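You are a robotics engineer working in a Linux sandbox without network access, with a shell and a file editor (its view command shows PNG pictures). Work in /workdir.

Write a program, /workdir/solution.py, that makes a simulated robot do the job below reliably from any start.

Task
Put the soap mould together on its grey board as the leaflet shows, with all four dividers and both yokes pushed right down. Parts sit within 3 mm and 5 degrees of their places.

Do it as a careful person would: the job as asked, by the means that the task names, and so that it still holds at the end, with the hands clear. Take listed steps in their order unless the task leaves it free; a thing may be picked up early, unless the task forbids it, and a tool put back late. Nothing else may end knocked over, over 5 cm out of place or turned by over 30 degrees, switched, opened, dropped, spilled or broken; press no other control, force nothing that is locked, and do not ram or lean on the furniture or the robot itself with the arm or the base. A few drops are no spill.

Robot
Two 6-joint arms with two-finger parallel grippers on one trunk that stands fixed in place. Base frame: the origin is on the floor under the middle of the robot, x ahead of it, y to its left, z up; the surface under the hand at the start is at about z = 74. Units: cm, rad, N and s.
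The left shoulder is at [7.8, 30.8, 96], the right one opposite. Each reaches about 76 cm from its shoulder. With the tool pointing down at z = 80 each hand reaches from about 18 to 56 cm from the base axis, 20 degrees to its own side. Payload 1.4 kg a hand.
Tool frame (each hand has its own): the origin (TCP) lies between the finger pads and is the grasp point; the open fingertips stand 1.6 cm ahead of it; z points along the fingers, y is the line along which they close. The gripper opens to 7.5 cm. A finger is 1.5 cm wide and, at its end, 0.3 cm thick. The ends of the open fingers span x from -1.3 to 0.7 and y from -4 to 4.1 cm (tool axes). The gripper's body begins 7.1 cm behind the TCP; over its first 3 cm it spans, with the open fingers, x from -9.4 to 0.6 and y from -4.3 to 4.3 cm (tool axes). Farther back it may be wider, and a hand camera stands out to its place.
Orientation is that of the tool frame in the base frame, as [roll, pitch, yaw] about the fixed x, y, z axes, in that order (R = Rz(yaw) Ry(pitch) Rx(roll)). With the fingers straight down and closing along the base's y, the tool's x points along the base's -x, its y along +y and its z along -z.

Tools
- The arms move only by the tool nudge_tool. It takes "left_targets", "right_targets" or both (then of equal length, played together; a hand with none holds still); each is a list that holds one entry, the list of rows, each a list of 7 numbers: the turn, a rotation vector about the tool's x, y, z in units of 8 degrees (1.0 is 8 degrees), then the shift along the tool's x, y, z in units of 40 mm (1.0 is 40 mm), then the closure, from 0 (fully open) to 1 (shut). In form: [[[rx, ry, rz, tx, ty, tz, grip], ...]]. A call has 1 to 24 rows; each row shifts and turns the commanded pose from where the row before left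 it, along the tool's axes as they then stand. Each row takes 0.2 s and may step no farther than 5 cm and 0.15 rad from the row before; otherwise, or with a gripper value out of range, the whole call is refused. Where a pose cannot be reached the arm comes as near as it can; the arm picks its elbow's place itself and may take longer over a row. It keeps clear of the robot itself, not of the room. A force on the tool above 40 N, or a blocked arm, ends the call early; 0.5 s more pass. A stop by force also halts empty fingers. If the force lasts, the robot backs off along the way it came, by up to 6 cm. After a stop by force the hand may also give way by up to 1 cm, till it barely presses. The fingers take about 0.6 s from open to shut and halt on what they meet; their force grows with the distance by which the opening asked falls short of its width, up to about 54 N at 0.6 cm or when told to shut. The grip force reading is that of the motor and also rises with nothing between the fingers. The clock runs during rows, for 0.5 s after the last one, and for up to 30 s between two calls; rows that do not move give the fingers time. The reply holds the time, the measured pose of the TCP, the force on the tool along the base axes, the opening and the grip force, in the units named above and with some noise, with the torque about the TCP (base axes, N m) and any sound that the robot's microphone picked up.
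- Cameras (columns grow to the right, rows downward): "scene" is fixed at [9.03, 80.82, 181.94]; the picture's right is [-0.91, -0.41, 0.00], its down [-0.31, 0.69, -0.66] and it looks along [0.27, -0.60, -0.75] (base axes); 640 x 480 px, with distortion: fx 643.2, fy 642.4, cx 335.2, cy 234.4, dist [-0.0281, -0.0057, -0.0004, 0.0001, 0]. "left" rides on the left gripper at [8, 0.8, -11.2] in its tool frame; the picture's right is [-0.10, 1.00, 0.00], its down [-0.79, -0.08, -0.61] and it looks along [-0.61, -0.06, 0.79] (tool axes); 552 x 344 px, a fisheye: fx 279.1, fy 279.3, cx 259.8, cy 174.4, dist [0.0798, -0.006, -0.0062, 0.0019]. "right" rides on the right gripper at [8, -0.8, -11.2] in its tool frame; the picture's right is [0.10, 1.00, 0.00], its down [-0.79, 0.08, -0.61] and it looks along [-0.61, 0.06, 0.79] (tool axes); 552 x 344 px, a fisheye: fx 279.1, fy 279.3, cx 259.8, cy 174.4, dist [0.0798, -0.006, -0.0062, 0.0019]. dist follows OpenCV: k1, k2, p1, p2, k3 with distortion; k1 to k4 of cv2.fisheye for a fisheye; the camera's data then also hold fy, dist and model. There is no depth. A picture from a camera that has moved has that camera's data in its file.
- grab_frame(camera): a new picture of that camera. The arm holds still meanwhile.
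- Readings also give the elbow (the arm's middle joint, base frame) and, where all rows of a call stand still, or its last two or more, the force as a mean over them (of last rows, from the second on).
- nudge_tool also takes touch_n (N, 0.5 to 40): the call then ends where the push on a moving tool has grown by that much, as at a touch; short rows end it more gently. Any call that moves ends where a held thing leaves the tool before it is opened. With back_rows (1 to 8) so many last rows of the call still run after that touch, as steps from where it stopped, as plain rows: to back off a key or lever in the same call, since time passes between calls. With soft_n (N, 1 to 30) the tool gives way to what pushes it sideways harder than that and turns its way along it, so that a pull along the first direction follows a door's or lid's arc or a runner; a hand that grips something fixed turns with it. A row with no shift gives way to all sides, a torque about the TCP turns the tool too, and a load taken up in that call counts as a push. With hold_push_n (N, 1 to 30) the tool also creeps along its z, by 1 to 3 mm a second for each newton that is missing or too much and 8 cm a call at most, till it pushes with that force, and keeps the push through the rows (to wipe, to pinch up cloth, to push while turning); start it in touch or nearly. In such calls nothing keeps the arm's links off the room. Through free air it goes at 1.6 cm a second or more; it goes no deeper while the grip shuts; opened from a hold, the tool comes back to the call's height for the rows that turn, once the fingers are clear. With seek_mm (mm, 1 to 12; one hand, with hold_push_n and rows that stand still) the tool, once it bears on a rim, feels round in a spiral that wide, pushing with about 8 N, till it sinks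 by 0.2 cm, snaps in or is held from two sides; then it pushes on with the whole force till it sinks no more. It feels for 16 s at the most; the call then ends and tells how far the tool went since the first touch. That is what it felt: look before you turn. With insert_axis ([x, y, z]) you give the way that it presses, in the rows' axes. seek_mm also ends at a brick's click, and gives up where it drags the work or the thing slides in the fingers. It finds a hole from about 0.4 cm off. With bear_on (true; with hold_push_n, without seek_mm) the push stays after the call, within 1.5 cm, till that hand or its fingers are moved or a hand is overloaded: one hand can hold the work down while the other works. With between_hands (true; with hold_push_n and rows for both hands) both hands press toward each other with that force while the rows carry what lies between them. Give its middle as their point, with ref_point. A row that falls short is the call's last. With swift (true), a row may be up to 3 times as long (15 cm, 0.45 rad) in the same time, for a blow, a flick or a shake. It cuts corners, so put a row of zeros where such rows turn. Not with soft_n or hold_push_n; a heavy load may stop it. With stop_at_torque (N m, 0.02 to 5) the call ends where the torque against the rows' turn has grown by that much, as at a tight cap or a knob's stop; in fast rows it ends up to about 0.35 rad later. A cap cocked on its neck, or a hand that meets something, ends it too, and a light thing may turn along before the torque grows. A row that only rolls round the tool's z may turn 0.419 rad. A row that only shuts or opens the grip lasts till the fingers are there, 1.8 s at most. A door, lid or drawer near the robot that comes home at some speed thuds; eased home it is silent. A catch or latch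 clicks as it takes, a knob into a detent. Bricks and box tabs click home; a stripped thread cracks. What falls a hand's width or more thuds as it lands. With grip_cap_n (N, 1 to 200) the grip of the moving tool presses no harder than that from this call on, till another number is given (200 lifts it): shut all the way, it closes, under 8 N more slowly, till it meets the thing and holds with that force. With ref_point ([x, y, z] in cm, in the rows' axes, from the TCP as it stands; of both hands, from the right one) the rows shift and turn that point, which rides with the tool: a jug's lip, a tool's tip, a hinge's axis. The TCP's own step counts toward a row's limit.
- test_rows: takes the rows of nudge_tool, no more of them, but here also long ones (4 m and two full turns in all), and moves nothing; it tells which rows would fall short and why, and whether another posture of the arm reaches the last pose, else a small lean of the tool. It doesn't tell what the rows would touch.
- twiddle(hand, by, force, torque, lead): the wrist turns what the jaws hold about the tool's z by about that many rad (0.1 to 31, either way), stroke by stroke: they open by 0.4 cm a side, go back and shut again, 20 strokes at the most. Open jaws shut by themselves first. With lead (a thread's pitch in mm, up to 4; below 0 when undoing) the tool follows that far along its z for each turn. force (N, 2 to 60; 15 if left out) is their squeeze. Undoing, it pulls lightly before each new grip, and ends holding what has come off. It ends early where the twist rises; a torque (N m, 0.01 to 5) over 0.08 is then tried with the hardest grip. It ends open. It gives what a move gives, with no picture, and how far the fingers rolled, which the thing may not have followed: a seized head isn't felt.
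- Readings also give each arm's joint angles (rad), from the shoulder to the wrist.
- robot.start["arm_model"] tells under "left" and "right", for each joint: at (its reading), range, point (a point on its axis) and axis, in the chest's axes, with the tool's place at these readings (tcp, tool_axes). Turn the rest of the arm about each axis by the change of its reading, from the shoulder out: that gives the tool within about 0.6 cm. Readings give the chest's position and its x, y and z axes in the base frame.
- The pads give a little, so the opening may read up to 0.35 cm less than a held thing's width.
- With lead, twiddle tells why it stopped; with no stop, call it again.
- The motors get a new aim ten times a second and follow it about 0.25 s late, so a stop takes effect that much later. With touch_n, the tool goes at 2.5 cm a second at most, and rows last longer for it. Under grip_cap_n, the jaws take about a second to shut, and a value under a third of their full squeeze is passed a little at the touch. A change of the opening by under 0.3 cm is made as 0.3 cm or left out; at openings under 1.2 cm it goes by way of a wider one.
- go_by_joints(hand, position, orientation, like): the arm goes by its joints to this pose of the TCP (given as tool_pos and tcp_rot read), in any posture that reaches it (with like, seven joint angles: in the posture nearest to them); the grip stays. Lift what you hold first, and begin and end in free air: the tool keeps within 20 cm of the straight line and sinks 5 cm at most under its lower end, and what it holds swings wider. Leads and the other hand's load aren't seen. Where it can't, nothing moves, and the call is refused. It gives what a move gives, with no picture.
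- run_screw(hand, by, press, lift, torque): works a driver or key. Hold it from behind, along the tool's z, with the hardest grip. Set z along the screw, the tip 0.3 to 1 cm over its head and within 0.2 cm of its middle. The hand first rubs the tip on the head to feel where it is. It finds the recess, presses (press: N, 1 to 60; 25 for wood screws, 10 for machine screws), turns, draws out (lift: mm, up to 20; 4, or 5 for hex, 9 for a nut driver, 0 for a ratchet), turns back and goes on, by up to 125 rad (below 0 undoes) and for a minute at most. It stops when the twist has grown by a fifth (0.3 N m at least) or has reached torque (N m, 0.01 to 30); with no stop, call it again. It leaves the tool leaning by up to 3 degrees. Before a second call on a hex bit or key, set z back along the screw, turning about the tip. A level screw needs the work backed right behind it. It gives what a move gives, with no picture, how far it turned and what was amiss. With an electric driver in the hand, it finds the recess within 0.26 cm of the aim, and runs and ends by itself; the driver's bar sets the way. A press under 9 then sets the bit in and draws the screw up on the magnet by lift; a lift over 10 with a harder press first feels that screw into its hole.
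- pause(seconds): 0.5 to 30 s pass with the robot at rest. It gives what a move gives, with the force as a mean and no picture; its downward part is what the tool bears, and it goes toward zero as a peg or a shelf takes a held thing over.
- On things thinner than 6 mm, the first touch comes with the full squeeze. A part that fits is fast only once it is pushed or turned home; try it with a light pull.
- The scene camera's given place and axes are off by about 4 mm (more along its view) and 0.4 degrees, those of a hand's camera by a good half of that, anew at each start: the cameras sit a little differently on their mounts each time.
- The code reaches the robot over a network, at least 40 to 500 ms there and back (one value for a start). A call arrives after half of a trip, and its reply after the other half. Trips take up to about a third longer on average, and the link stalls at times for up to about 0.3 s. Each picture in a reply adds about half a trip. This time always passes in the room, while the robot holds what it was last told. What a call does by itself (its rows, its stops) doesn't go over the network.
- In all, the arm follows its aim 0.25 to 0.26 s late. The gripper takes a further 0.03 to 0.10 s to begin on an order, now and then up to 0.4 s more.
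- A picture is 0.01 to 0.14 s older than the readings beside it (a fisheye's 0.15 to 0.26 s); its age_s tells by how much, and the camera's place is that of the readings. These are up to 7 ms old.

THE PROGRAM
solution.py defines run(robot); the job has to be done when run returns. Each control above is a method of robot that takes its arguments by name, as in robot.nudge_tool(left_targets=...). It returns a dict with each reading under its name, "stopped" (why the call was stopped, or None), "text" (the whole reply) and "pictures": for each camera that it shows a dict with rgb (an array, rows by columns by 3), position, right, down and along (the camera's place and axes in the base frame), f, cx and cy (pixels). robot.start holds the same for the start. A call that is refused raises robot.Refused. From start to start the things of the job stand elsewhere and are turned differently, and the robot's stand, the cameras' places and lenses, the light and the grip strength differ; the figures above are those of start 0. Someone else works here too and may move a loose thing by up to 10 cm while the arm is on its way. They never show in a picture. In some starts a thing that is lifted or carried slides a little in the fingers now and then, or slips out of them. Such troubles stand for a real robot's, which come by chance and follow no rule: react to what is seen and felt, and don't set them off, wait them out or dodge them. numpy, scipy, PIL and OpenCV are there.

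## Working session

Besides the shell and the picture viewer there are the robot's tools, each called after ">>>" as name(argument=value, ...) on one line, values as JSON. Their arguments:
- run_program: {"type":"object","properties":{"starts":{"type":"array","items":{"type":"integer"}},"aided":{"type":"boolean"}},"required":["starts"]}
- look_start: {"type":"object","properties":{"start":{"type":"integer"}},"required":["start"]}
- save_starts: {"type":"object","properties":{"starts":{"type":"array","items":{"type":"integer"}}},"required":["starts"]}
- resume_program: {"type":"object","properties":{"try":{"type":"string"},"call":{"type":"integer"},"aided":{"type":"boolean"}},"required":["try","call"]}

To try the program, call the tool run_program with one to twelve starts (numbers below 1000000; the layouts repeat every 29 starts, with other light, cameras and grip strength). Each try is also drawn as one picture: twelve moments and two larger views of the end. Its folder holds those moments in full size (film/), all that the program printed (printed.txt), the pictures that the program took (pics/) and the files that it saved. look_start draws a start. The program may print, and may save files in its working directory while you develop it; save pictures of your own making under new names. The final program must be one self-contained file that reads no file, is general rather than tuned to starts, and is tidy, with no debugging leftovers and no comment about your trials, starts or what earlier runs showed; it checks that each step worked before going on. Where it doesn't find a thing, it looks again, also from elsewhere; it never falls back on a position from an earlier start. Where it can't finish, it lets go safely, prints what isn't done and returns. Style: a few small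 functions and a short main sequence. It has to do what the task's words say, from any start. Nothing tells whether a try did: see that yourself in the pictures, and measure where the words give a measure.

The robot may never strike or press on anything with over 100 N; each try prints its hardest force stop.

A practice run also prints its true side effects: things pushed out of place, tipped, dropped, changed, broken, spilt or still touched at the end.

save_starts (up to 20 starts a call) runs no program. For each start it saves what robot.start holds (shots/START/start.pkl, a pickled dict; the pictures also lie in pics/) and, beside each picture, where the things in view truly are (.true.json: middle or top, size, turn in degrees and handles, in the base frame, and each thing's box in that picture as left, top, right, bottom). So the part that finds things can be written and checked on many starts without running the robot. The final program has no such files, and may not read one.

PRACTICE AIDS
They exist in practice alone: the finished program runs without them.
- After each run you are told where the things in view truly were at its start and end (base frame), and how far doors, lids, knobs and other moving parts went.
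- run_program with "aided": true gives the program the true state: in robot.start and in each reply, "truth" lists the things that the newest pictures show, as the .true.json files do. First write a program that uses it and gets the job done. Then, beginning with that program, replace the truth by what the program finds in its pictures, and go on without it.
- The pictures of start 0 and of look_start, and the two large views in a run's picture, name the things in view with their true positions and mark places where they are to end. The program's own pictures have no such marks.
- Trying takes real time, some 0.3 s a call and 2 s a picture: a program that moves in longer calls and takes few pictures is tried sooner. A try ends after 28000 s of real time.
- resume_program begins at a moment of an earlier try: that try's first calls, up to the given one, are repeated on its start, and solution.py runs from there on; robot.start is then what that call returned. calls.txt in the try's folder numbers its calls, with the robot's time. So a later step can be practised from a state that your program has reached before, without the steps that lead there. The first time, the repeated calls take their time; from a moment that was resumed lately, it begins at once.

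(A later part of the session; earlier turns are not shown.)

View /workdir/runs/034_start242/film.png

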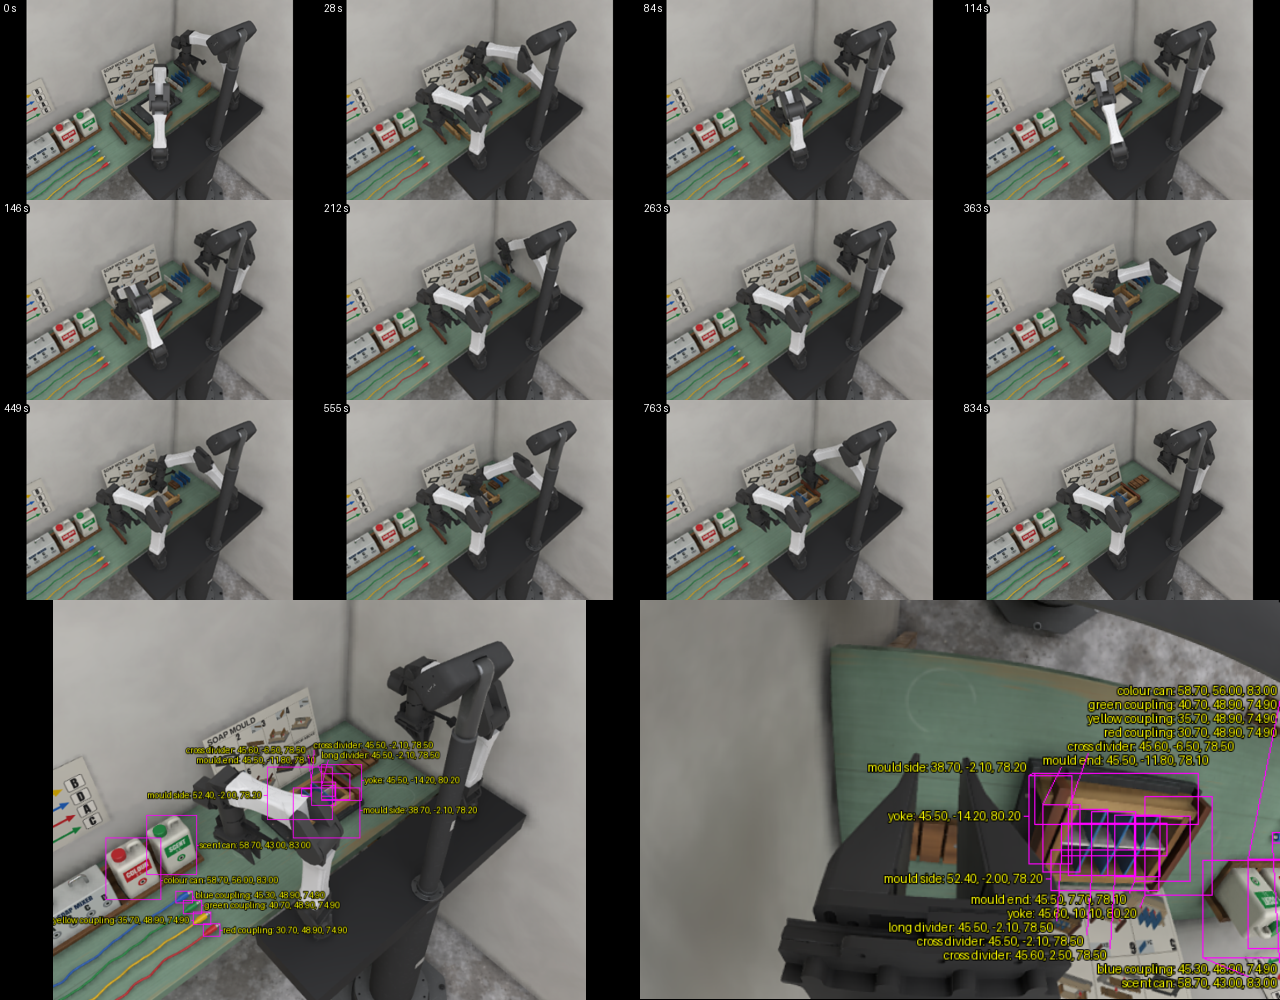

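View /workdir/runs/034_start240/film.png

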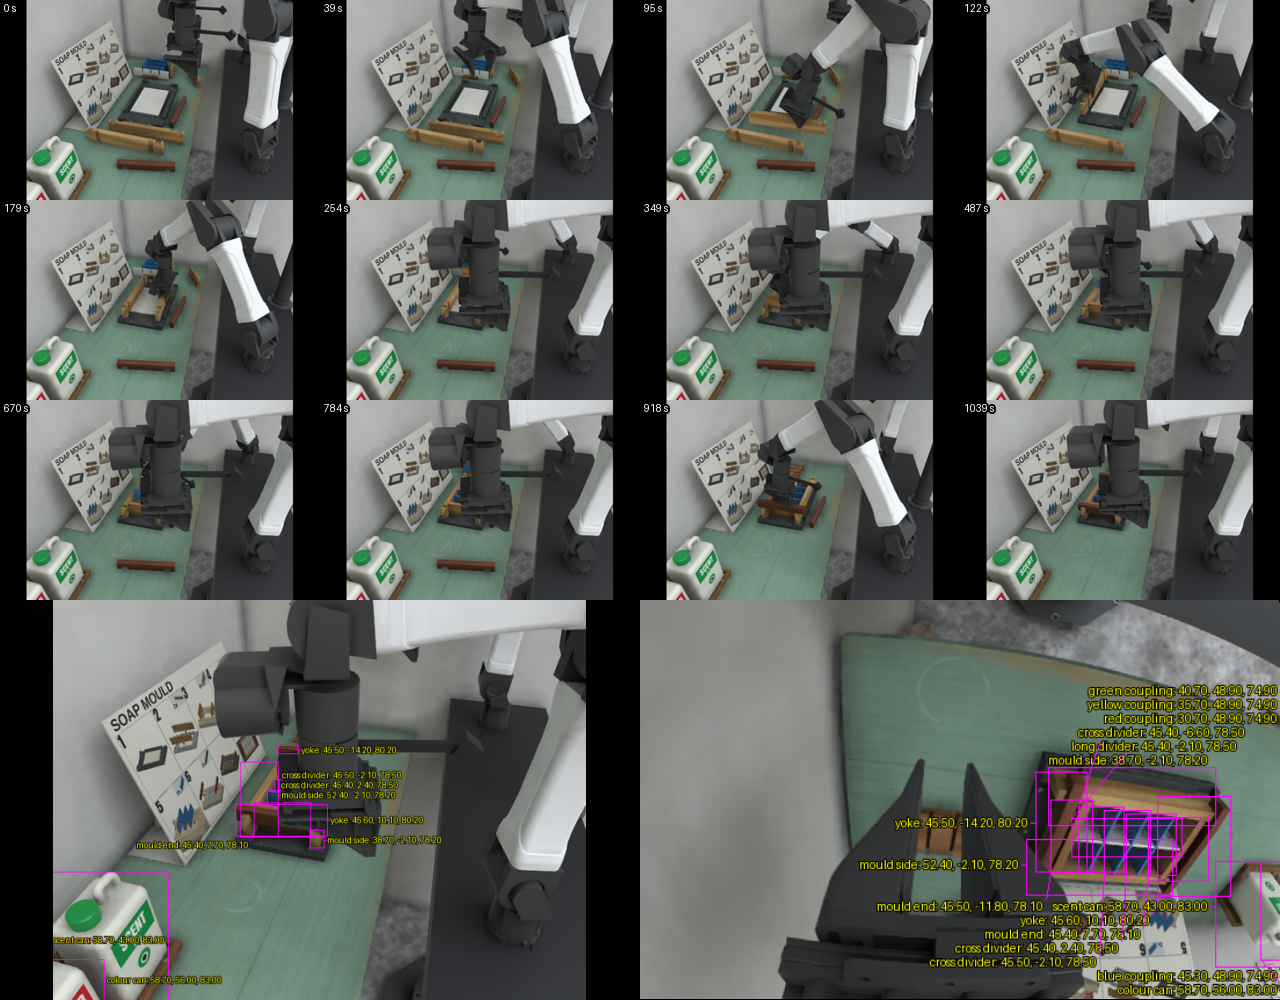

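>>> run_program(starts=[251,252,253,254,255,256,257,258,259,260,261,262])

```text
start 251: the program ran to its end; ended at 743 s after 476 calls; force stops 0; side effects: none; picture: runs/035_start251/film.png
truly, at the start (base frame, cm): mould side middle [44.6, 14.1, 76.8], turned -180.0 degrees; mould end middle [43.4, -43.1, 76.7], turned -86.0 degrees; yoke middle [48.2, 29.1, 75.5], turned -44.0 degrees; mould side middle [50.5, 18.5, 76.8], turned 180.0 degrees; mould end middle [42.2, -33.9, 76.7], turned -22.0 degrees; yoke middle [37.1, -8.2, 75.5], turned -15.0 degrees; long divider middle [57.0, -28.3, 76.9], turned 0.0 degrees; cross divider middle [57.0, -32.1, 76.9], turned -90.0 degrees; cross divider middle [57.0, -35.9, 76.9], turned -90.0 degrees; cross divider middle [57.0, -39.7, 76.9], turned -90.0 degrees; red coupling middle [35.7, 43.9, 74.9], turned 180.0 degrees; yellow coupling middle [40.7, 43.9, 74.9], turned 180.0 degrees; green coupling middle [45.7, 43.9, 74.9], turned 180.0 degrees; leaflet middle [71.6, -5.2, 88.7], turned -91.0 degrees; blue coupling middle [50.3, 43.9, 74.9], turned -180.0 degrees; scent can middle [63.7, 38.0, 83.0], turned -90.0 degrees
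truly, at the end (base frame, cm): mould side middle [57.4, -7.1, 78.2], turned -90.0 degrees; mould end middle [50.5, -16.8, 78.1], turned -90.0 degrees; yoke middle [50.5, 5.2, 80.2], turned -90.0 degrees; mould side middle [43.6, -7.0, 78.2], turned 90.0 degrees; mould end middle [50.4, 2.8, 78.1], turned 90.0 degrees; yoke middle [50.5, -19.2, 80.2], turned -90.0 degrees; long divider middle [50.5, -7.1, 78.5], turned 90.0 degrees; cross divider middle [50.6, -11.6, 78.5], turned -90.0 degrees; cross divider middle [50.5, -7.1, 78.5], turned -89.0 degrees; cross divider middle [50.5, -2.6, 78.5], turned -90.0 degrees; red coupling middle [35.7, 43.9, 74.9], turned 180.0 degrees; yellow coupling middle [40.7, 43.9, 74.9], turned 180.0 degrees; green coupling middle [45.7, 43.9, 74.9], turned 180.0 degrees; blue coupling middle [50.3, 43.9, 74.9], turned -180.0 degrees; scent can middle [63.7, 38.0, 83.0], turned -90.0 degrees
The mould is together.

start 252: the program ran to its end; ended at 842 s after 499 calls; force stops 0; side effects: none; picture: runs/035_start252/film.png
truly, at the start (base frame, cm): mould side middle [42.2, 12.9, 76.8], turned -1.0 degrees; mould end middle [29.8, -40.5, 76.7], turned 178.0 degrees; yoke middle [37.0, 28.3, 75.5], turned 83.0 degrees; mould side middle [44.4, 20.1, 76.8], turned 176.0 degrees; mould end middle [39.7, -39.4, 76.7], turned 36.0 degrees; yoke middle [28.6, -23.2, 75.5], turned 8.0 degrees; long divider middle [52.0, -28.3, 76.9], turned 0.0 degrees; cross divider middle [52.0, -32.1, 76.9], turned -90.0 degrees; cross divider middle [52.0, -35.9, 76.9], turned -90.0 degrees; cross divider middle [52.0, -39.7, 76.9], turned -90.0 degrees; leaflet middle [68.2, -4.7, 88.7], turned -90.0 degrees
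truly, at the end (base frame, cm): mould side middle [52.3, -7.0, 78.2], turned -90.0 degrees; mould end middle [45.5, -16.8, 78.1], turned -90.0 degrees; yoke middle [45.5, 5.2, 80.2], turned 90.0 degrees; mould side middle [38.6, -7.0, 78.2], turned 90.0 degrees; mould end middle [45.6, 2.8, 78.1], turned 90.0 degrees; yoke middle [45.4, -19.2, 80.2], turned -89.0 degrees; long divider middle [45.5, -7.1, 78.5], turned 90.0 degrees; cross divider middle [45.5, -11.5, 78.5], turned -90.0 degrees; cross divider middle [45.5, -7.1, 78.5], turned -90.0 degrees; cross divider middle [45.5, -2.6, 78.5], turned -90.0 degrees; red coupling middle [30.7, 43.9, 74.9], turned 180.0 degrees; yellow coupling middle [35.7, 43.9, 74.9], turned 180.0 degrees; green coupling middle [40.7, 43.9, 74.9], turned 180.0 degrees; blue coupling middle [45.3, 43.9, 74.9], turned -180.0 degrees; scent can middle [58.7, 38.0, 83.0], turned -90.0 degrees; colour can middle [58.7, 51.0, 83.0], turned -90.0 degrees
The mould is together.

start 253: the program ran to its end; ended at 638 s after 434 calls; force stops 0; side effects: none; picture: runs/035_start253/film.png
truly, at the start (base frame, cm): mould side middle [33.9, 13.3, 76.8], turned 6.0 degrees; mould end middle [32.2, -36.3, 76.7], turned -164.0 degrees; yoke middle [32.4, 31.2, 75.5], turned -92.0 degrees; mould side middle [44.8, 22.6, 76.8], turned -178.0 degrees; mould end middle [27.0, -28.4, 76.7], turned 4.0 degrees; yoke middle [25.3, -4.3, 75.5], turned -4.0 degrees; long divider middle [47.0, -28.3, 76.9], turned 0.0 degrees; cross divider middle [47.0, -32.1, 76.9], turned -90.0 degrees; cross divider middle [47.0, -35.9, 76.9], turned -90.0 degrees; cross divider middle [47.0, -39.7, 76.9], turned -90.0 degrees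; leaflet middle [62.6, -5.0, 88.7], turned -90.0 degrees
truly, at the end (base frame, cm): mould side middle [47.3, -7.0, 78.2], turned -90.0 degrees; mould end middle [40.5, -16.9, 78.1], turned -90.0 degrees; yoke middle [40.5, 5.1, 80.2], turned -90.0 degrees; mould side middle [33.6, -7.1, 78.2], turned 90.0 degrees; mould end middle [40.5, 2.7, 78.1], turned 90.0 degrees; yoke middle [40.4, -19.2, 80.2], turned -89.0 degrees; long divider middle [40.5, -7.1, 78.5], turned 90.0 degrees; cross divider middle [40.5, -11.6, 78.5], turned -90.0 degrees; cross divider middle [40.6, -2.5, 78.5], turned -90.0 degrees; cross divider middle [40.5, -7.1, 78.5], turned -90.0 degrees; red coupling middle [25.7, 43.9, 74.9], turned 180.0 degrees; yellow coupling middle [30.7, 43.9, 74.9], turned 180.0 degrees; green coupling middle [35.7, 43.9, 74.9], turned 180.0 degrees; blue coupling middle [40.3, 43.9, 74.9], turned -180.0 degrees; scent can middle [53.7, 38.0, 83.0], turned -90.0 degrees; colour can middle [53.7, 51.0, 83.0], turned -90.0 degrees
The mould is together.

start 254: the program ran to its end; ended at 686 s after 450 calls; force stops 0; side effects: none; picture: runs/035_start254/film.png
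truly, at the start (base frame, cm): mould side middle [36.7, 13.3, 76.8], turned -6.0 degrees; mould end middle [42.5, -45.6, 76.7], turned -92.0 degrees; yoke middle [31.1, 28.1, 75.5], turned 71.0 degrees; mould side middle [43.8, 21.3, 76.8], turned -179.0 degrees; mould end middle [30.0, -28.1, 76.7], turned 119.0 degrees; yoke middle [24.9, -6.8, 75.5], turned -20.0 degrees; long divider middle [47.0, -28.3, 76.9], turned 0.0 degrees; cross divider middle [47.0, -32.1, 76.9], turned -90.0 degrees; cross divider middle [47.0, -35.9, 76.9], turned -90.0 degrees; cross divider middle [47.0, -39.7, 76.9], turned -90.0 degrees; leaflet middle [62.6, -5.0, 88.7], turned -90.0 degrees; red coupling middle [25.7, 43.9, 74.9], turned 180.0 degrees; yellow coupling middle [30.7, 43.9, 74.9], turned 180.0 degrees; scent can middle [53.7, 38.0, 83.0], turned -90.0 degrees
truly, at the end (base frame, cm): mould side middle [47.3, -7.1, 78.2], turned -90.0 degrees; mould end middle [40.4, -16.8, 78.1], turned -90.0 degrees; yoke middle [40.6, 5.2, 80.2], turned 90.0 degrees; mould side middle [33.6, -6.9, 78.2], turned 90.0 degrees; mould end middle [40.5, 2.8, 78.1], turned 89.0 degrees; yoke middle [40.5, -19.2, 80.2], turned -90.0 degrees; long divider middle [40.4, -7.0, 78.5], turned 90.0 degrees; cross divider middle [40.4, -11.5, 78.5], turned -90.0 degrees; cross divider middle [40.4, -7.0, 78.5], turned -90.0 degrees; cross divider middle [40.4, -2.4, 78.5], turned -90.0 degrees; red coupling middle [25.7, 43.9, 74.9], turned 180.0 degrees; yellow coupling middle [30.7, 43.9, 74.9], turned 180.0 degrees; green coupling middle [35.7, 43.9, 74.9], turned 180.0 degrees; blue coupling middle [40.3, 43.9, 74.9], turned -180.0 degrees; scent can middle [53.7, 38.0, 83.0],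 turned -90.0 degrees; colour can middle [53.7, 51.0, 83.0], turned -90.0 degrees
The mould is together.

start 255: the program ran to its end; ended at 744 s after 485 calls; force stops 0; side effects: none; picture: runs/035_start255/film.png
truly, at the start (base frame, cm): mould side middle [53.6, -22.0, 76.8], turned -38.0 degrees; mould end middle [19.2, -50.6, 76.7], turned 137.0 degrees; yoke middle [67.7, -11.1, 75.5], turned 129.0 degrees; mould side middle [57.4, -18.7, 76.8], turned 136.0 degrees; mould end middle [9.1, -56.4, 76.7], turned -152.0 degrees; yoke middle [26.7, -32.1, 75.5], turned -37.0 degrees; long divider middle [30.9, -56.8, 76.9], turned -45.0 degrees; cross divider middle [28.2, -59.5, 76.9], turned -135.0 degrees; cross divider middle [25.5, -62.2, 76.9], turned -135.0 degrees; cross divider middle [22.8, -64.8, 76.9], turned -135.0 degrees; leaflet middle [58.4, -51.3, 88.7], turned -135.0 degrees
truly, at the end (base frame, cm): mould side middle [36.5, -32.3, 78.2], turned 45.0 degrees; mould end middle [48.2, -30.2, 78.1], turned 45.0 degrees; yoke middle [50.0, -28.5, 80.2], turned 45.0 degrees; mould side middle [46.2, -42.0, 78.2], turned -135.0 degrees; mould end middle [34.4, -44.0, 78.1], turned -135.0 degrees; yoke middle [32.7, -45.8, 80.2], turned -135.0 degrees; long divider middle [41.3, -37.0, 78.5], turned 45.0 degrees; cross divider middle [38.2, -40.2, 78.5], turned -135.0 degrees; cross divider middle [41.4, -37.1, 78.5], turned -135.0 degrees; cross divider middle [44.5, -33.9, 78.5], turned -135.0 degrees; leaflet middle [58.4, -51.3, 88.7], turned -135.0 degrees
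The mould is together.

start 256: the program ran to its end; ended at 897 s after 597 calls; force stops 0; side effects: none; picture: runs/035_start256/film.png
truly, at the start (base frame, cm): mould side middle [53.9, 22.9, 76.8], turned -1.0 degrees; mould end middle [42.9, -39.1, 76.7], turned -36.0 degrees; yoke middle [63.0, 27.5, 75.5], turned -97.0 degrees; mould side middle [47.8, 14.5, 76.8], turned -180.0 degrees; mould end middle [32.2, -25.4, 76.7], turned -177.0 degrees; yoke middle [34.6, -1.4, 75.5], turned -158.0 degrees; long divider middle [57.0, -28.3, 76.9], turned 0.0 degrees; cross divider middle [57.0, -32.1, 76.9], turned -90.0 degrees; cross divider middle [57.0, -35.9, 76.9], turned -90.0 degrees; cross divider middle [57.0, -39.7, 76.9], turned -90.0 degrees; red coupling middle [35.7, 43.9, 74.9], turned 180.0 degrees; yellow coupling middle [40.7, 43.9, 74.9], turned 180.0 degrees; green coupling middle [45.7, 43.9, 74.9], turned 180.0 degrees; blue coupling middle [50.3, 43.9, 74.9], turned -180.0 degrees; scent can middle [63.7, 38.0, 83.0], turned -90.0 degrees; colour can middle [63.7, 51.0, 83.0], turned -90.0 degrees
truly, at the end (base frame, cm): mould side middle [57.3, -7.0, 78.2], turned -90.0 degrees; mould end middle [50.5, -16.8, 78.1], turned -90.0 degrees; yoke middle [50.5, 5.2, 80.2], turned -90.0 degrees; mould side middle [43.6, -7.0, 78.2], turned 90.0 degrees; mould end middle [50.5, 2.8, 78.1], turned 90.0 degrees; yoke middle [50.5, -19.2, 80.2], turned 90.0 degrees; long divider middle [50.4, -7.1, 78.5], turned 90.0 degrees; cross divider middle [50.4, -11.6, 78.5], turned -90.0 degrees; cross divider middle [50.5, -7.1, 78.5], turned -90.0 degrees; cross divider middle [50.5, -2.5, 78.5], turned -90.0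 degrees; red coupling middle [35.7, 43.9, 74.9], turned 180.0 degrees; yellow coupling middle [40.7, 43.9, 74.9], turned 180.0 degrees; green coupling middle [45.7, 43.9, 74.9], turned 180.0 degrees; blue coupling middle [50.3, 43.9, 74.9], turned -180.0 degrees; scent can middle [63.7, 38.0, 83.0], turned -90.0 degrees
The mould is together.

start 257: the program ran to its end; ended at 771 s after 491 calls; force stops 0; side effects: none; picture: runs/035_start257/film.png
truly, at the start (base frame, cm): mould side middle [45.1, 12.2, 76.8], turned -3.0 degrees; mould end middle [35.8, -36.9, 76.7], turned -144.0 degrees; yoke middle [37.1, 31.6, 75.5], turned 61.0 degrees; mould side middle [41.7, 16.4, 76.8], turned 179.0 degrees; mould end middle [56.6, -7.6, 76.7], turned 9.0 degrees; yoke middle [33.8, -19.4, 75.5], turned 9.0 degrees; long divider middle [52.0, -28.3, 76.9], turned 0.0 degrees; cross divider middle [52.0, -32.1, 76.9], turned -90.0 degrees; cross divider middle [52.0, -35.9, 76.9], turned -90.0 degrees; cross divider middle [52.0, -39.7, 76.9], turned -90.0 degrees; leaflet middle [67.6, -5.0, 88.7], turned -90.0 degrees; red coupling middle [30.7, 43.9, 74.9], turned 180.0 degrees; yellow coupling middle [35.7, 43.9, 74.9], turned 180.0 degrees; green coupling middle [40.7, 43.9, 74.9], turned 180.0 degrees; scent can middle [58.7, 38.0, 83.0], turned -90.0 degrees; blue coupling middle [45.3, 43.9, 74.9], turned -180.0 degrees
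truly, at the end (base frame, cm): mould side middle [52.3, -7.1, 78.2], turned -90.0 degrees; mould end middle [45.4, -16.8, 78.1], turned -90.0 degrees; yoke middle [45.6, 5.1, 80.2], turned 90.0 degrees; mould side middle [38.7, -7.1, 78.2], turned 90.0 degrees; mould end middle [45.5, 2.7, 78.1], turned 90.0 degrees; yoke middle [45.4, -19.2, 80.2], turned 90.0 degrees; long divider middle [45.4, -7.1, 78.5], turned 90.0 degrees; cross divider middle [45.5, -11.5, 78.5], turned -90.0 degrees; cross divider middle [45.5, -2.5, 78.5], turned -90.0 degrees; cross divider middle [45.5, -7.1, 78.5], turned -90.0 degrees; red coupling middle [30.7, 43.9, 74.9], turned 180.0 degrees; yellow coupling middle [35.7, 43.9, 74.9], turned 180.0 degrees; green coupling middle [40.7, 43.9, 74.9], turned 180.0 degrees; blue coupling middle [45.3, 43.9, 74.9], turned -180.0 degrees; scent can middle [58.7, 38.0, 83.0], turned -90.0 degrees; colour can middle [58.7, 51.0, 83.0], turned -90.0 degrees
The mould is together.

start 258: the program ran to its end; ended at 1236 s after 703 calls; force stops 0; side effects: none; picture: runs/035_start258/film.png
truly, at the start (base frame, cm): mould side middle [31.0, 11.9, 76.8], turned 6.0 degrees; mould end middle [38.7, -44.3, 76.7], turned 92.0 degrees; yoke middle [33.0, 24.7, 75.5], turned -96.0 degrees; mould side middle [31.5, 17.5, 76.8], turned 1.0 degrees; mould end middle [21.6, -28.5, 76.7], turned -8.0 degrees; yoke middle [20.9, -5.0, 75.5], turned -19.0 degrees; long divider middle [42.0, -28.3, 76.9], turned 0.0 degrees; cross divider middle [42.0, -32.1, 76.9], turned -90.0 degrees; cross divider middle [42.0, -35.9, 76.9], turned -90.0 degrees; cross divider middle [42.0, -39.7, 76.9], turned -90.0 degrees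; leaflet middle [55.2, -0.2, 88.7], turned -88.0 degrees; scent can middle [48.7, 38.0, 83.0], turned -90.0 degrees; yellow coupling middle [25.7, 43.9, 74.9], turned 180.0 degrees; green coupling middle [30.7, 43.9, 74.9], turned 180.0 degrees
truly, at the end (base frame, cm): mould side middle [28.6, -7.0, 78.2], turned 90.0 degrees; mould end middle [35.5, 2.7, 78.1], turned 90.0 degrees; yoke middle [35.6, 5.1, 80.2], turned -90.0 degrees; mould side middle [42.4, -7.1, 78.2], turned -90.0 degrees; mould end middle [35.4, -16.8, 78.1], turned -90.0 degrees; yoke middle [19.8, -19.1, 74.8], turned -153.0 degrees; long divider middle [35.4, -7.1, 78.5], turned 90.0 degrees; cross divider middle [35.4, -2.5, 78.5], turned -91.0 degrees; cross divider middle [35.4, -7.1, 78.5], turned -90.0 degrees; cross divider middle [35.4, -11.5, 78.5], turned -90.0 degrees; yellow coupling middle [25.7, 43.9, 74.9], turned 180.0 degrees; red coupling middle [20.7, 43.9, 74.9], turned 180.0 degrees; green coupling middle [30.7, 43.9, 74.9], turned 180.0 degrees; blue coupling middle [35.3, 43.9, 74.9], turned -180.0 degrees; scent can middle [48.7, 38.0, 83.0], turned -90.0 degrees; colour can middle [48.7, 51.0, 83.0], turned -90.0 degrees
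Setback: the right arm was stopped.
Setback: the next yoke is not found.
Setback: the next yoke is not found.
Setback: the next yoke is not found.
Setback: the next yoke is not found.
Setback: the next yoke is not found.
Not done: still to be put in: yoke.

start 259: the program ran to its end; ended at 685 s after 452 calls; force stops 0; side effects: none; picture: runs/035_start259/film.png
truly, at the start (base frame, cm): mould side middle [49.0, 11.8, 76.8], turned -4.0 degrees; mould end middle [33.5, -26.3, 76.7], turned 14.0 degrees; yoke middle [40.6, 32.5, 75.5], turned -68.0 degrees; mould side middle [45.7, 19.7, 76.8], turned 170.0 degrees; mould end middle [43.8, -36.3, 76.7], turned -167.0 degrees; yoke middle [33.6, -0.8, 75.5], turned -5.0 degrees; long divider middle [57.0, -28.3, 76.9], turned 0.0 degrees; cross divider middle [57.0, -32.1, 76.9], turned -90.0 degrees; cross divider middle [57.0, -35.9, 76.9], turned -90.0 degrees; cross divider middle [57.0, -39.7, 76.9], turned -90.0 degrees; red coupling middle [35.7, 43.9, 74.9], turned 180.0 degrees; yellow coupling middle [40.7, 43.9, 74.9], turned 180.0 degrees; green coupling middle [45.7, 43.9, 74.9], turned 180.0 degrees; leaflet middle [72.6, -5.0, 88.7], turned -90.0 degrees; blue coupling middle [50.3, 43.9, 74.9], turned -180.0 degrees; scent can middle [63.7, 38.0, 83.0], turned -90.0 degrees
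truly, at the end (base frame, cm): mould side middle [57.3, -7.0, 78.2], turned -90.0 degrees; mould end middle [50.5, 2.8, 78.1], turned 90.0 degrees; yoke middle [50.6, 5.2, 80.2], turned -90.0 degrees; mould side middle [43.7, -7.0, 78.2], turned 90.0 degrees; mould end middle [50.5, -16.8, 78.1], turned -90.0 degrees; yoke middle [50.5, -19.2, 80.2], turned -90.0 degrees; long divider middle [50.5, -6.9, 78.5], turned 90.0 degrees; cross divider middle [50.5, -11.4, 78.5], turned -89.0 degrees; cross divider middle [50.5, -7.0, 78.5], turned -90.0 degrees; cross divider middle [50.5, -2.4, 78.5], turned -90.0 degrees; red coupling middle [35.7, 43.9, 74.9], turned 180.0 degrees; yellow coupling middle [40.7, 43.9, 74.9], turned 180.0 degrees; green coupling middle [45.7, 43.9, 74.9], turned 180.0 degrees; blue coupling middle [50.3, 43.9, 74.9], turned -180.0 degrees; scent can middle [63.7, 38.0, 83.0], turned -90.0 degrees
The mould is together.

start 260: the program ran to its end; ended at 740 s after 461 calls; force stops 0; side effects: none; picture: runs/035_start260/film.png
truly, at the start (base frame, cm): mould side middle [40.7, 22.0, 76.8], turned 158.0 degrees; mould end middle [29.8, -32.5, 76.7], turned 135.0 degrees; yoke middle [39.3, 39.1, 75.5], turned -96.0 degrees; mould side middle [52.6, 30.8, 76.8], turned 0.0 degrees; mould end middle [39.7, -26.1, 76.7], turned 2.0 degrees; yoke middle [30.1, 2.5, 75.5], turned -5.0 degrees; long divider middle [52.0, -23.3, 76.9], turned 0.0 degrees; cross divider middle [52.0, -27.1, 76.9], turned -90.0 degrees; cross divider middle [52.0, -30.9, 76.9], turned -90.0 degrees; cross divider middle [52.0, -34.7, 76.9], turned -90.0 degrees; leaflet middle [64.0, 0.4, 88.7], turned -87.0 degrees; red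 coupling middle [30.7, 48.9, 74.9], turned 180.0 degrees; yellow coupling middle [35.7, 48.9, 74.9], turned 180.0 degrees; scent can middle [58.7, 43.0, 83.0], turned -90.0 degrees; green coupling middle [40.7, 48.9, 74.9], turned 180.0 degrees
truly, at the end (base frame, cm): mould side middle [38.6, -2.0, 78.2], turned 90.0 degrees; mould end middle [45.5, 7.8, 78.1], turned 90.0 degrees; yoke middle [45.4, 10.3, 80.2], turned -90.0 degrees; mould side middle [52.3, -2.0, 78.2], turned -90.0 degrees; mould end middle [45.5, -11.7, 78.1], turned -90.0 degrees; yoke middle [45.4, -14.2, 80.2], turned -90.0 degrees; long divider middle [45.4, -1.9, 78.5], turned 90.0 degrees; cross divider middle [45.5, -6.4, 78.5], turned -90.0 degrees; cross divider middle [45.5, 2.6, 78.5], turned -90.0 degrees; cross divider middle [45.4, -2.0, 78.5], turned -90.0 degrees; red coupling middle [30.7, 48.9, 74.9], turned 180.0 degrees; yellow coupling middle [35.7, 48.9, 74.9], turned 180.0 degrees; green coupling middle [40.7, 48.9, 74.9], turned 180.0 degrees; blue coupling middle [45.3, 48.9, 74.9], turned -180.0 degrees; scent can middle [58.7, 43.0, 83.0], turned -90.0 degrees; colour can middle [58.7, 56.0, 83.0], turned -90.0 degrees
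The mould is together.

start 261: the program ran to its end; ended at 711 s after 452 calls; force stops 0; side effects: none; picture: runs/035_start261/film.png
truly, at the start (base frame, cm): mould side middle [46.1, 12.3, 76.8], turned 2.0 degrees; mould end middle [45.9, -23.4, 76.7], turned 84.0 degrees; yoke middle [44.7, 33.8, 75.5], turned -57.0 degrees; mould side middle [63.6, 22.4, 76.8], turned 8.0 degrees; mould end middle [43.5, -34.4, 76.7], turned -176.0 degrees; yoke middle [36.7, -6.4, 75.5], turned 19.0 degrees; long divider middle [57.0, -28.3, 76.9], turned 0.0 degrees; cross divider middle [57.0, -32.1, 76.9], turned -90.0 degrees; cross divider middle [57.0, -35.9, 76.9], turned -90.0 degrees; cross divider middle [57.0, -39.7, 76.9], turned -90.0 degrees; red coupling middle [35.7, 43.9, 74.9], turned 180.0 degrees; yellow coupling middle [40.7, 43.9, 74.9], turned 180.0 degrees; green coupling middle [45.7, 43.9, 74.9], turned 180.0 degrees; blue coupling middle [50.3, 43.9, 74.9], turned -180.0 degrees; scent can middle [63.7, 38.0, 83.0], turned -90.0 degrees; colour can middle [63.7, 51.0, 83.0], turned -90.0 degrees
truly, at the end (base frame, cm): mould side middle [43.6, -7.0, 78.2], turned 90.0 degrees; mould end middle [50.5, 2.8, 78.1], turned 90.0 degrees; yoke middle [50.5, 5.2, 80.2], turned -90.0 degrees; mould side middle [57.3, -7.0, 78.2], turned -90.0 degrees; mould end middle [50.5, -16.8, 78.1], turned -90.0 degrees; yoke middle [50.4, -19.2, 80.2], turned -90.0 degrees; long divider middle [50.5, -7.1, 78.5], turned 90.0 degrees; cross divider middle [50.5, -11.6, 78.5], turned -90.0 degrees; cross divider middle [50.5, -7.1, 78.5], turned -90.0 degrees; cross divider middle [50.5, -2.5, 78.5], turned -90.0 degrees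; red coupling middle [35.7, 43.9, 74.9], turned 180.0 degrees; yellow coupling middle [40.7, 43.9, 74.9], turned 180.0 degrees; green coupling middle [45.7, 43.9, 74.9], turned 180.0 degrees; blue coupling middle [50.3, 43.9, 74.9], turned -180.0 degrees; scent can middle [63.7, 38.0, 83.0], turned -90.0 degrees
The mould is together.

start 262: the program ran to its end; ended at 820 s after 512 calls; force stops 0; side effects: none; picture: runs/035_start262/film.png
truly, at the start (base frame, cm): mould side middle [46.1, 13.1, 76.8], turned 6.0 degrees; mould end middle [41.0, -40.5, 76.7], turned 84.0 degrees; yoke middle [43.2, 18.3, 75.5], turned -89.0 degrees; mould side middle [62.1, 25.0, 76.8], turned 6.0 degrees; mould end middle [35.3, -26.7, 76.7], turned 152.0 degrees; yoke middle [35.5, 0.3, 75.5], turned -16.0 degrees; long divider middle [57.0, -28.3, 76.9], turned 0.0 degrees; cross divider middle [57.0, -32.1, 76.9], turned -90.0 degrees; cross divider middle [57.0, -35.9, 76.9], turned -90.0 degrees; cross divider middle [57.0, -39.7, 76.9], turned -90.0 degrees; red coupling middle [35.7, 43.9, 74.9], turned 180.0 degrees; yellow coupling middle [40.7, 43.9, 74.9], turned 180.0 degrees; green coupling middle [45.7, 43.9, 74.9], turned 180.0 degrees; blue coupling middle [50.3, 43.9, 74.9], turned -180.0 degrees; scent can middle [63.7, 38.0, 83.0], turned -90.0 degrees; colour can middle [63.7, 51.0, 83.0], turned -90.0 degrees
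truly, at the end (base frame, cm): mould side middle [43.7, -7.0, 78.2], turned 90.0 degrees; mould end middle [50.5, 2.8, 78.1], turned 90.0 degrees; yoke middle [50.6, 5.2, 80.2], turned -90.0 degrees; mould side middle [57.3, -6.9, 78.2], turned -90.0 degrees; mould end middle [50.5, -16.8, 78.1], turned -90.0 degrees; yoke middle [50.5, -19.2, 80.2], turned -89.0 degrees; long divider middle [50.5, -7.1, 78.5], turned 90.0 degrees; cross divider middle [50.5, -11.5, 78.5], turned -89.0 degrees; cross divider middle [50.5, -7.1, 78.5], turned -89.0 degrees; cross divider middle [50.5, -2.5, 78.5], turned -89.0 degrees; red coupling middle [35.7, 43.9, 74.9], turned 180.0 degrees; yellow coupling middle [40.7, 43.9, 74.9], turned 180.0 degrees; green coupling middle [45.7, 43.9, 74.9], turned 180.0 degrees; blue coupling middle [50.3, 43.9, 74.9], turned -180.0 degrees; scent can middle [63.7, 38.0, 83.0], turned -90.0 degrees
Setback: the end has slid too far in the fingers.
The mould is together.
```

```bash
cd /workdir; head -5 runs/035_start258/calls.txt | cut -c1-300; grep -n "go_by_joints" runs/035_start258/calls.txt | cut -c1-300; ls runs/035_start258/pics | grep png | tr '\n' ' ' | tail -c 1500; cat tmp/t70.py
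```

```text
1 1.2 s pause
2 1.3 s grab_frame
3 5.0 s nudge_tool
4 7.1 s nudge_tool
5 8.2 s pause
413:413 658.6 s go_by_joints
g 364_right.png 368_right.png 372_right.png 378_right.png 383_left.png 388_left.png 391_left.png 397_left.png 404_left.png 407_left.png 411_left.png 417_left.png 424_left.png 428_left.png 432_left.png 437_left.png 441_right.png 444_right.png 448_right.png 451_right.png 456_right.png 463_right.png 466_right.png 469_right.png 473_right.png 476_right.png 479_right.png 483_left.png 487_right.png 490_right.png 494_right.png 497_right.png 500_right.png 503_right.png 507_left.png 510_left.png 513_left.png 516_left.png 520_left.png 524_right.png 527_right.png 530_right.png 533_right.png 537_right.png 541_left.png 545_right.png 548_right.png 551_right.png 554_right.png 557_right.png 561_right.png 565_left.png 568_left.png 571_left.png 574_left.png 577_left.png 582_right.png 585_right.png 588_right.png 591_right.png 594_right.png 598_left.png 602_right.png 605_right.png 609_right.png 612_right.png 615_right.png 618_right.png 622_left.png 625_left.png 628_left.png 631_left.png 634_left.png 639_right.png 642_right.png 645_right.png 648_right.png 651_right.png 655_left.png 659_right.png 662_right.png 665_right.png 669_right.png 672_right.png 675_right.png 679_left.png 682_left.png 685_left.png 688_left.png 691_left.png 696_right.png 699_right.png 702_right.png 705_right.png 708_right.png 712_left.png 716_right.png 719_right.png 722_right.png 725_right.png 729_right.png 732_right.png 736_left.png 739_left.png 742_left.png 745_left.png 748_left.png 752_right.png 755_right.png 759_right.png """replays an unlogged run's pictures"""
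from lib import *
import json
def bare_world(run,logged):
    st,_=pickle.load(open(f'/workdir/runs/{logged}/log.pkl','rb'))
    class R: start=st
    w=World(R); fs=[f for f in sorted(glob.glob(f'/workdir/runs/{run}/pics/*.png')) if '/000_' not in f]
    def pic(name,opening):
        f=[f for f in fs if f'/{name:03d}_' in f][0]; h=f.split('_')[-1][:-4]; a=[a for a in w.arms if a.name==h][0]
        shot=json.load(open(f[:-4]+'.json')); shot['rgb']=cv2.imread(f)[...,::-1].copy()
        a.q=backward(inv(a.shoulder)@camera_pose(shot)@inv(a.mount),2); a.opening=opening
        return Picture(shot,a)
    return w,pic,[int(f.split('/')[-1][:3]) for f in fs]
if __name__=='__main__':
    note=lambda *a:print(*a)
    import lib; lib.note=note
    w,pic,ns=bare_world('029_start204','030_start204'); print(ns)
    P=[];seen=set()
    for n in ns[:14]:
        p=pic(n,7.5)
        if not p.arm.tied:
            print(w.find_board(p,p.arm.name=='right'))
            if p.arm.name=='right' or not p.arm.tied: continue
        else: w.learn(p,20,.01)
        P.append(p)
    for p in P: w.learn(p,6,.03)
    find_parts(w,P)
    for p in w.parts: print(p.shape.name,p.pose()[:3,3],heading(p.pose())/DEG)
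    for s,T in true_parts(204): print('true',s.name,T[:3,3],heading(T)/DEG)
    s=max([p for p in w.parts if p.shape is SIDE],key=lambda p:p.pose()[Y,3])
    w.learn(pic(56,3.6),20)
    s.reset(SEATS[SIDE][0],LET_GO); s.seat=SEATS[SIDE][0]
    p=pic(104,3.2); w.learn(p,20); ims=[draw(p,w.board+w.parts,1)]
    sure=[p for p in w.parts if p.shape is SIDE and p.seat is None][0]
    for n in 109,112:
        for part in w.parts: part.loosen(standing(part.shape) / (2 if part is sure else 10) if part.seat is None else SEATED / 2)
        p=pic(n,4); print(n,w.learn(p,20)); ims.append(draw(p,w.board+w.parts,1))
        for t in w.board+w.parts:
            if t.shown: print('  ',t.shape.name,t.pose()[:3,3],t.shown,round(t.match,2))
    y=min([p for p in w.parts if p.shape is YOKE and p.shown>60],key=lambda p:p.match); w.forget(y)
    Q=[]
    for n in 116,120,124:
        q=pic(n,3.2 if n>117 else 4); print(w.learn(q,20,.01)); Q.append(q)
    for seat in free_seats(w,YOKE): 
        if YOKE in missing(w): try_parts(w,Q,[(YOKE,seat,seat)])
    mont(ims+[draw(q,w.board+w.parts,1) for q in Q],3)
```

View /workdir/runs/035_start258/film.png

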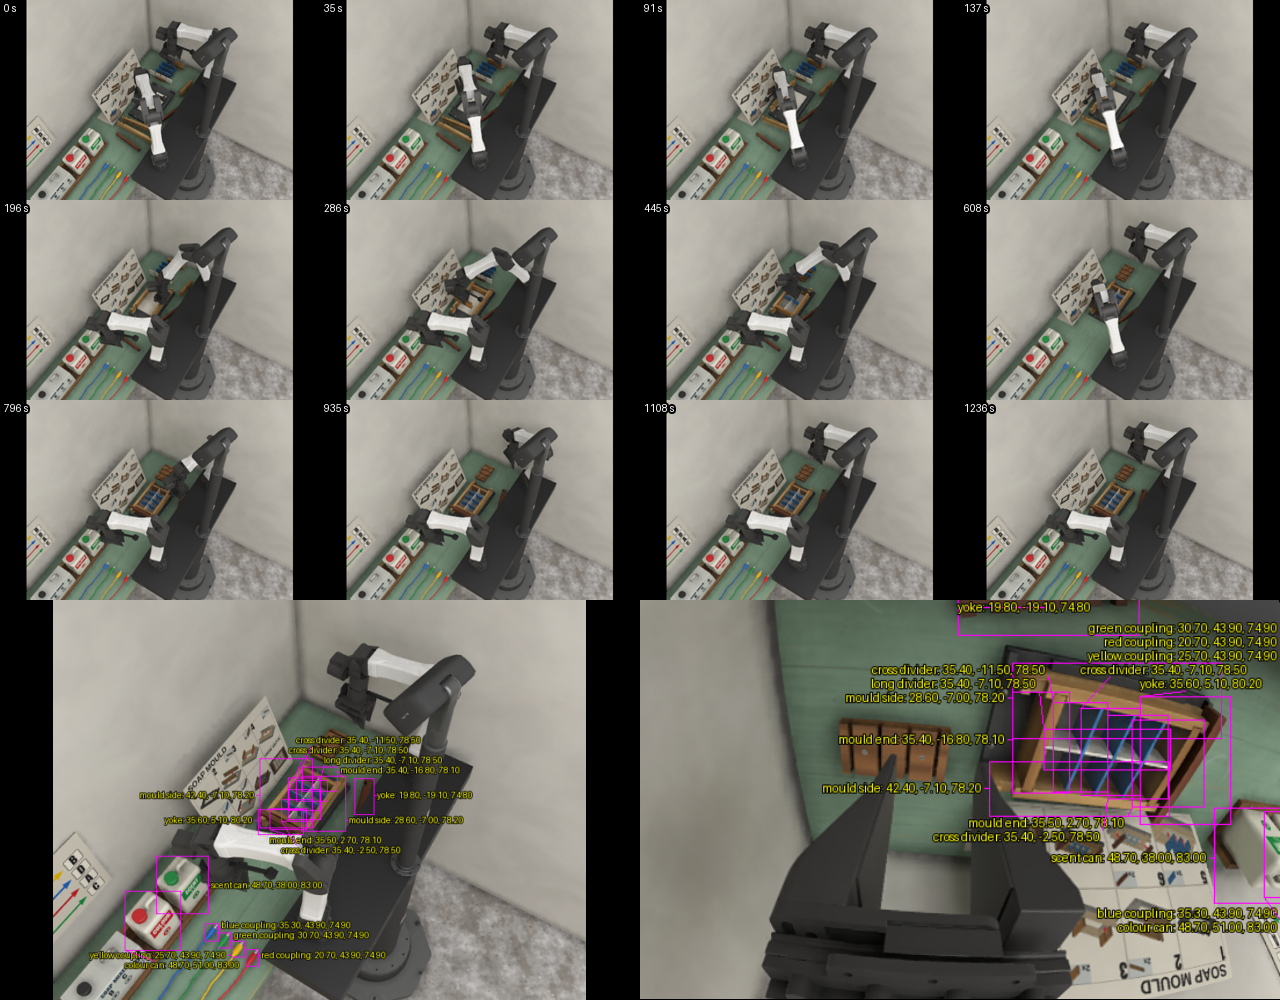

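```bash
cd /workdir && sed -n 395,425p runs/035_start258/calls.txt | tr '\n' ';'; python3 - <<'E'
import cv2,glob,numpy as np
calls=[l.split() for l in open('/workdir/runs/035_start258/calls.txt')]
g=[int(c[0]) for c in calls if c[-1]=='grab_frame']
fs=[f for f in sorted(glob.glob('/workdir/runs/035_start258/pics/*.png')) if '/000_' not in f]
ims=[]
for c,f in zip(g,fs):
    if 398<=c<=450:
        print(c,f[-14:]); o=cv2.imread(f); o=(255*(o/255.)**.7).astype(np.uint8); cv2.putText(o,str(c),(5,25),0,.8,(255,255,255),2); ims.append(o)
while len(ims)%3: ims.append(ims[0]*0)
cv2.imwrite('/workdir/tmp/a.png',np.vstack([np.hstack(ims[i:i+3]) for i in range(0,len(ims),3)]))
E
```

```text
395 631.6 s nudge_tool;396 632.8 s pause;397 632.9 s grab_frame;398 635.4 s nudge_tool;399 636.5 s pause;400 636.6 s grab_frame;401 639.9 s nudge_tool;402 641.0 s pause;403 641.1 s grab_frame;404 645.7 s nudge_tool;405 646.8 s pause;406 646.9 s grab_frame;407 650.1 s nudge_tool;408 651.1 s nudge_tool;409 654.0 s nudge_tool;410 655.1 s pause;411 655.2 s grab_frame;412 657.8 s nudge_tool;413 658.6 s go_by_joints;414 660.0 s pause;415 661.0 s nudge_tool;416 663.1 s nudge_tool;417 664.2 s pause;418 664.4 s grab_frame;419 666.9 s nudge_tool;420 668.0 s pause;421 668.1 s grab_frame;422 670.6 s nudge_tool;423 671.7 s pause;424 671.9 s grab_frame;425 675.1 s nudge_tool;400 /444_right.png
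403 /448_right.png
406 /451_right.png
411 /456_right.png
418 /463_right.png
421 /466_right.png
424 /469_right.png
427 /473_right.png
430 /476_right.png
433 /479_right.png
437 s/483_left.png
441 /487_right.png
444 /490_right.png
447 /494_right.png
450 /497_right.png
```

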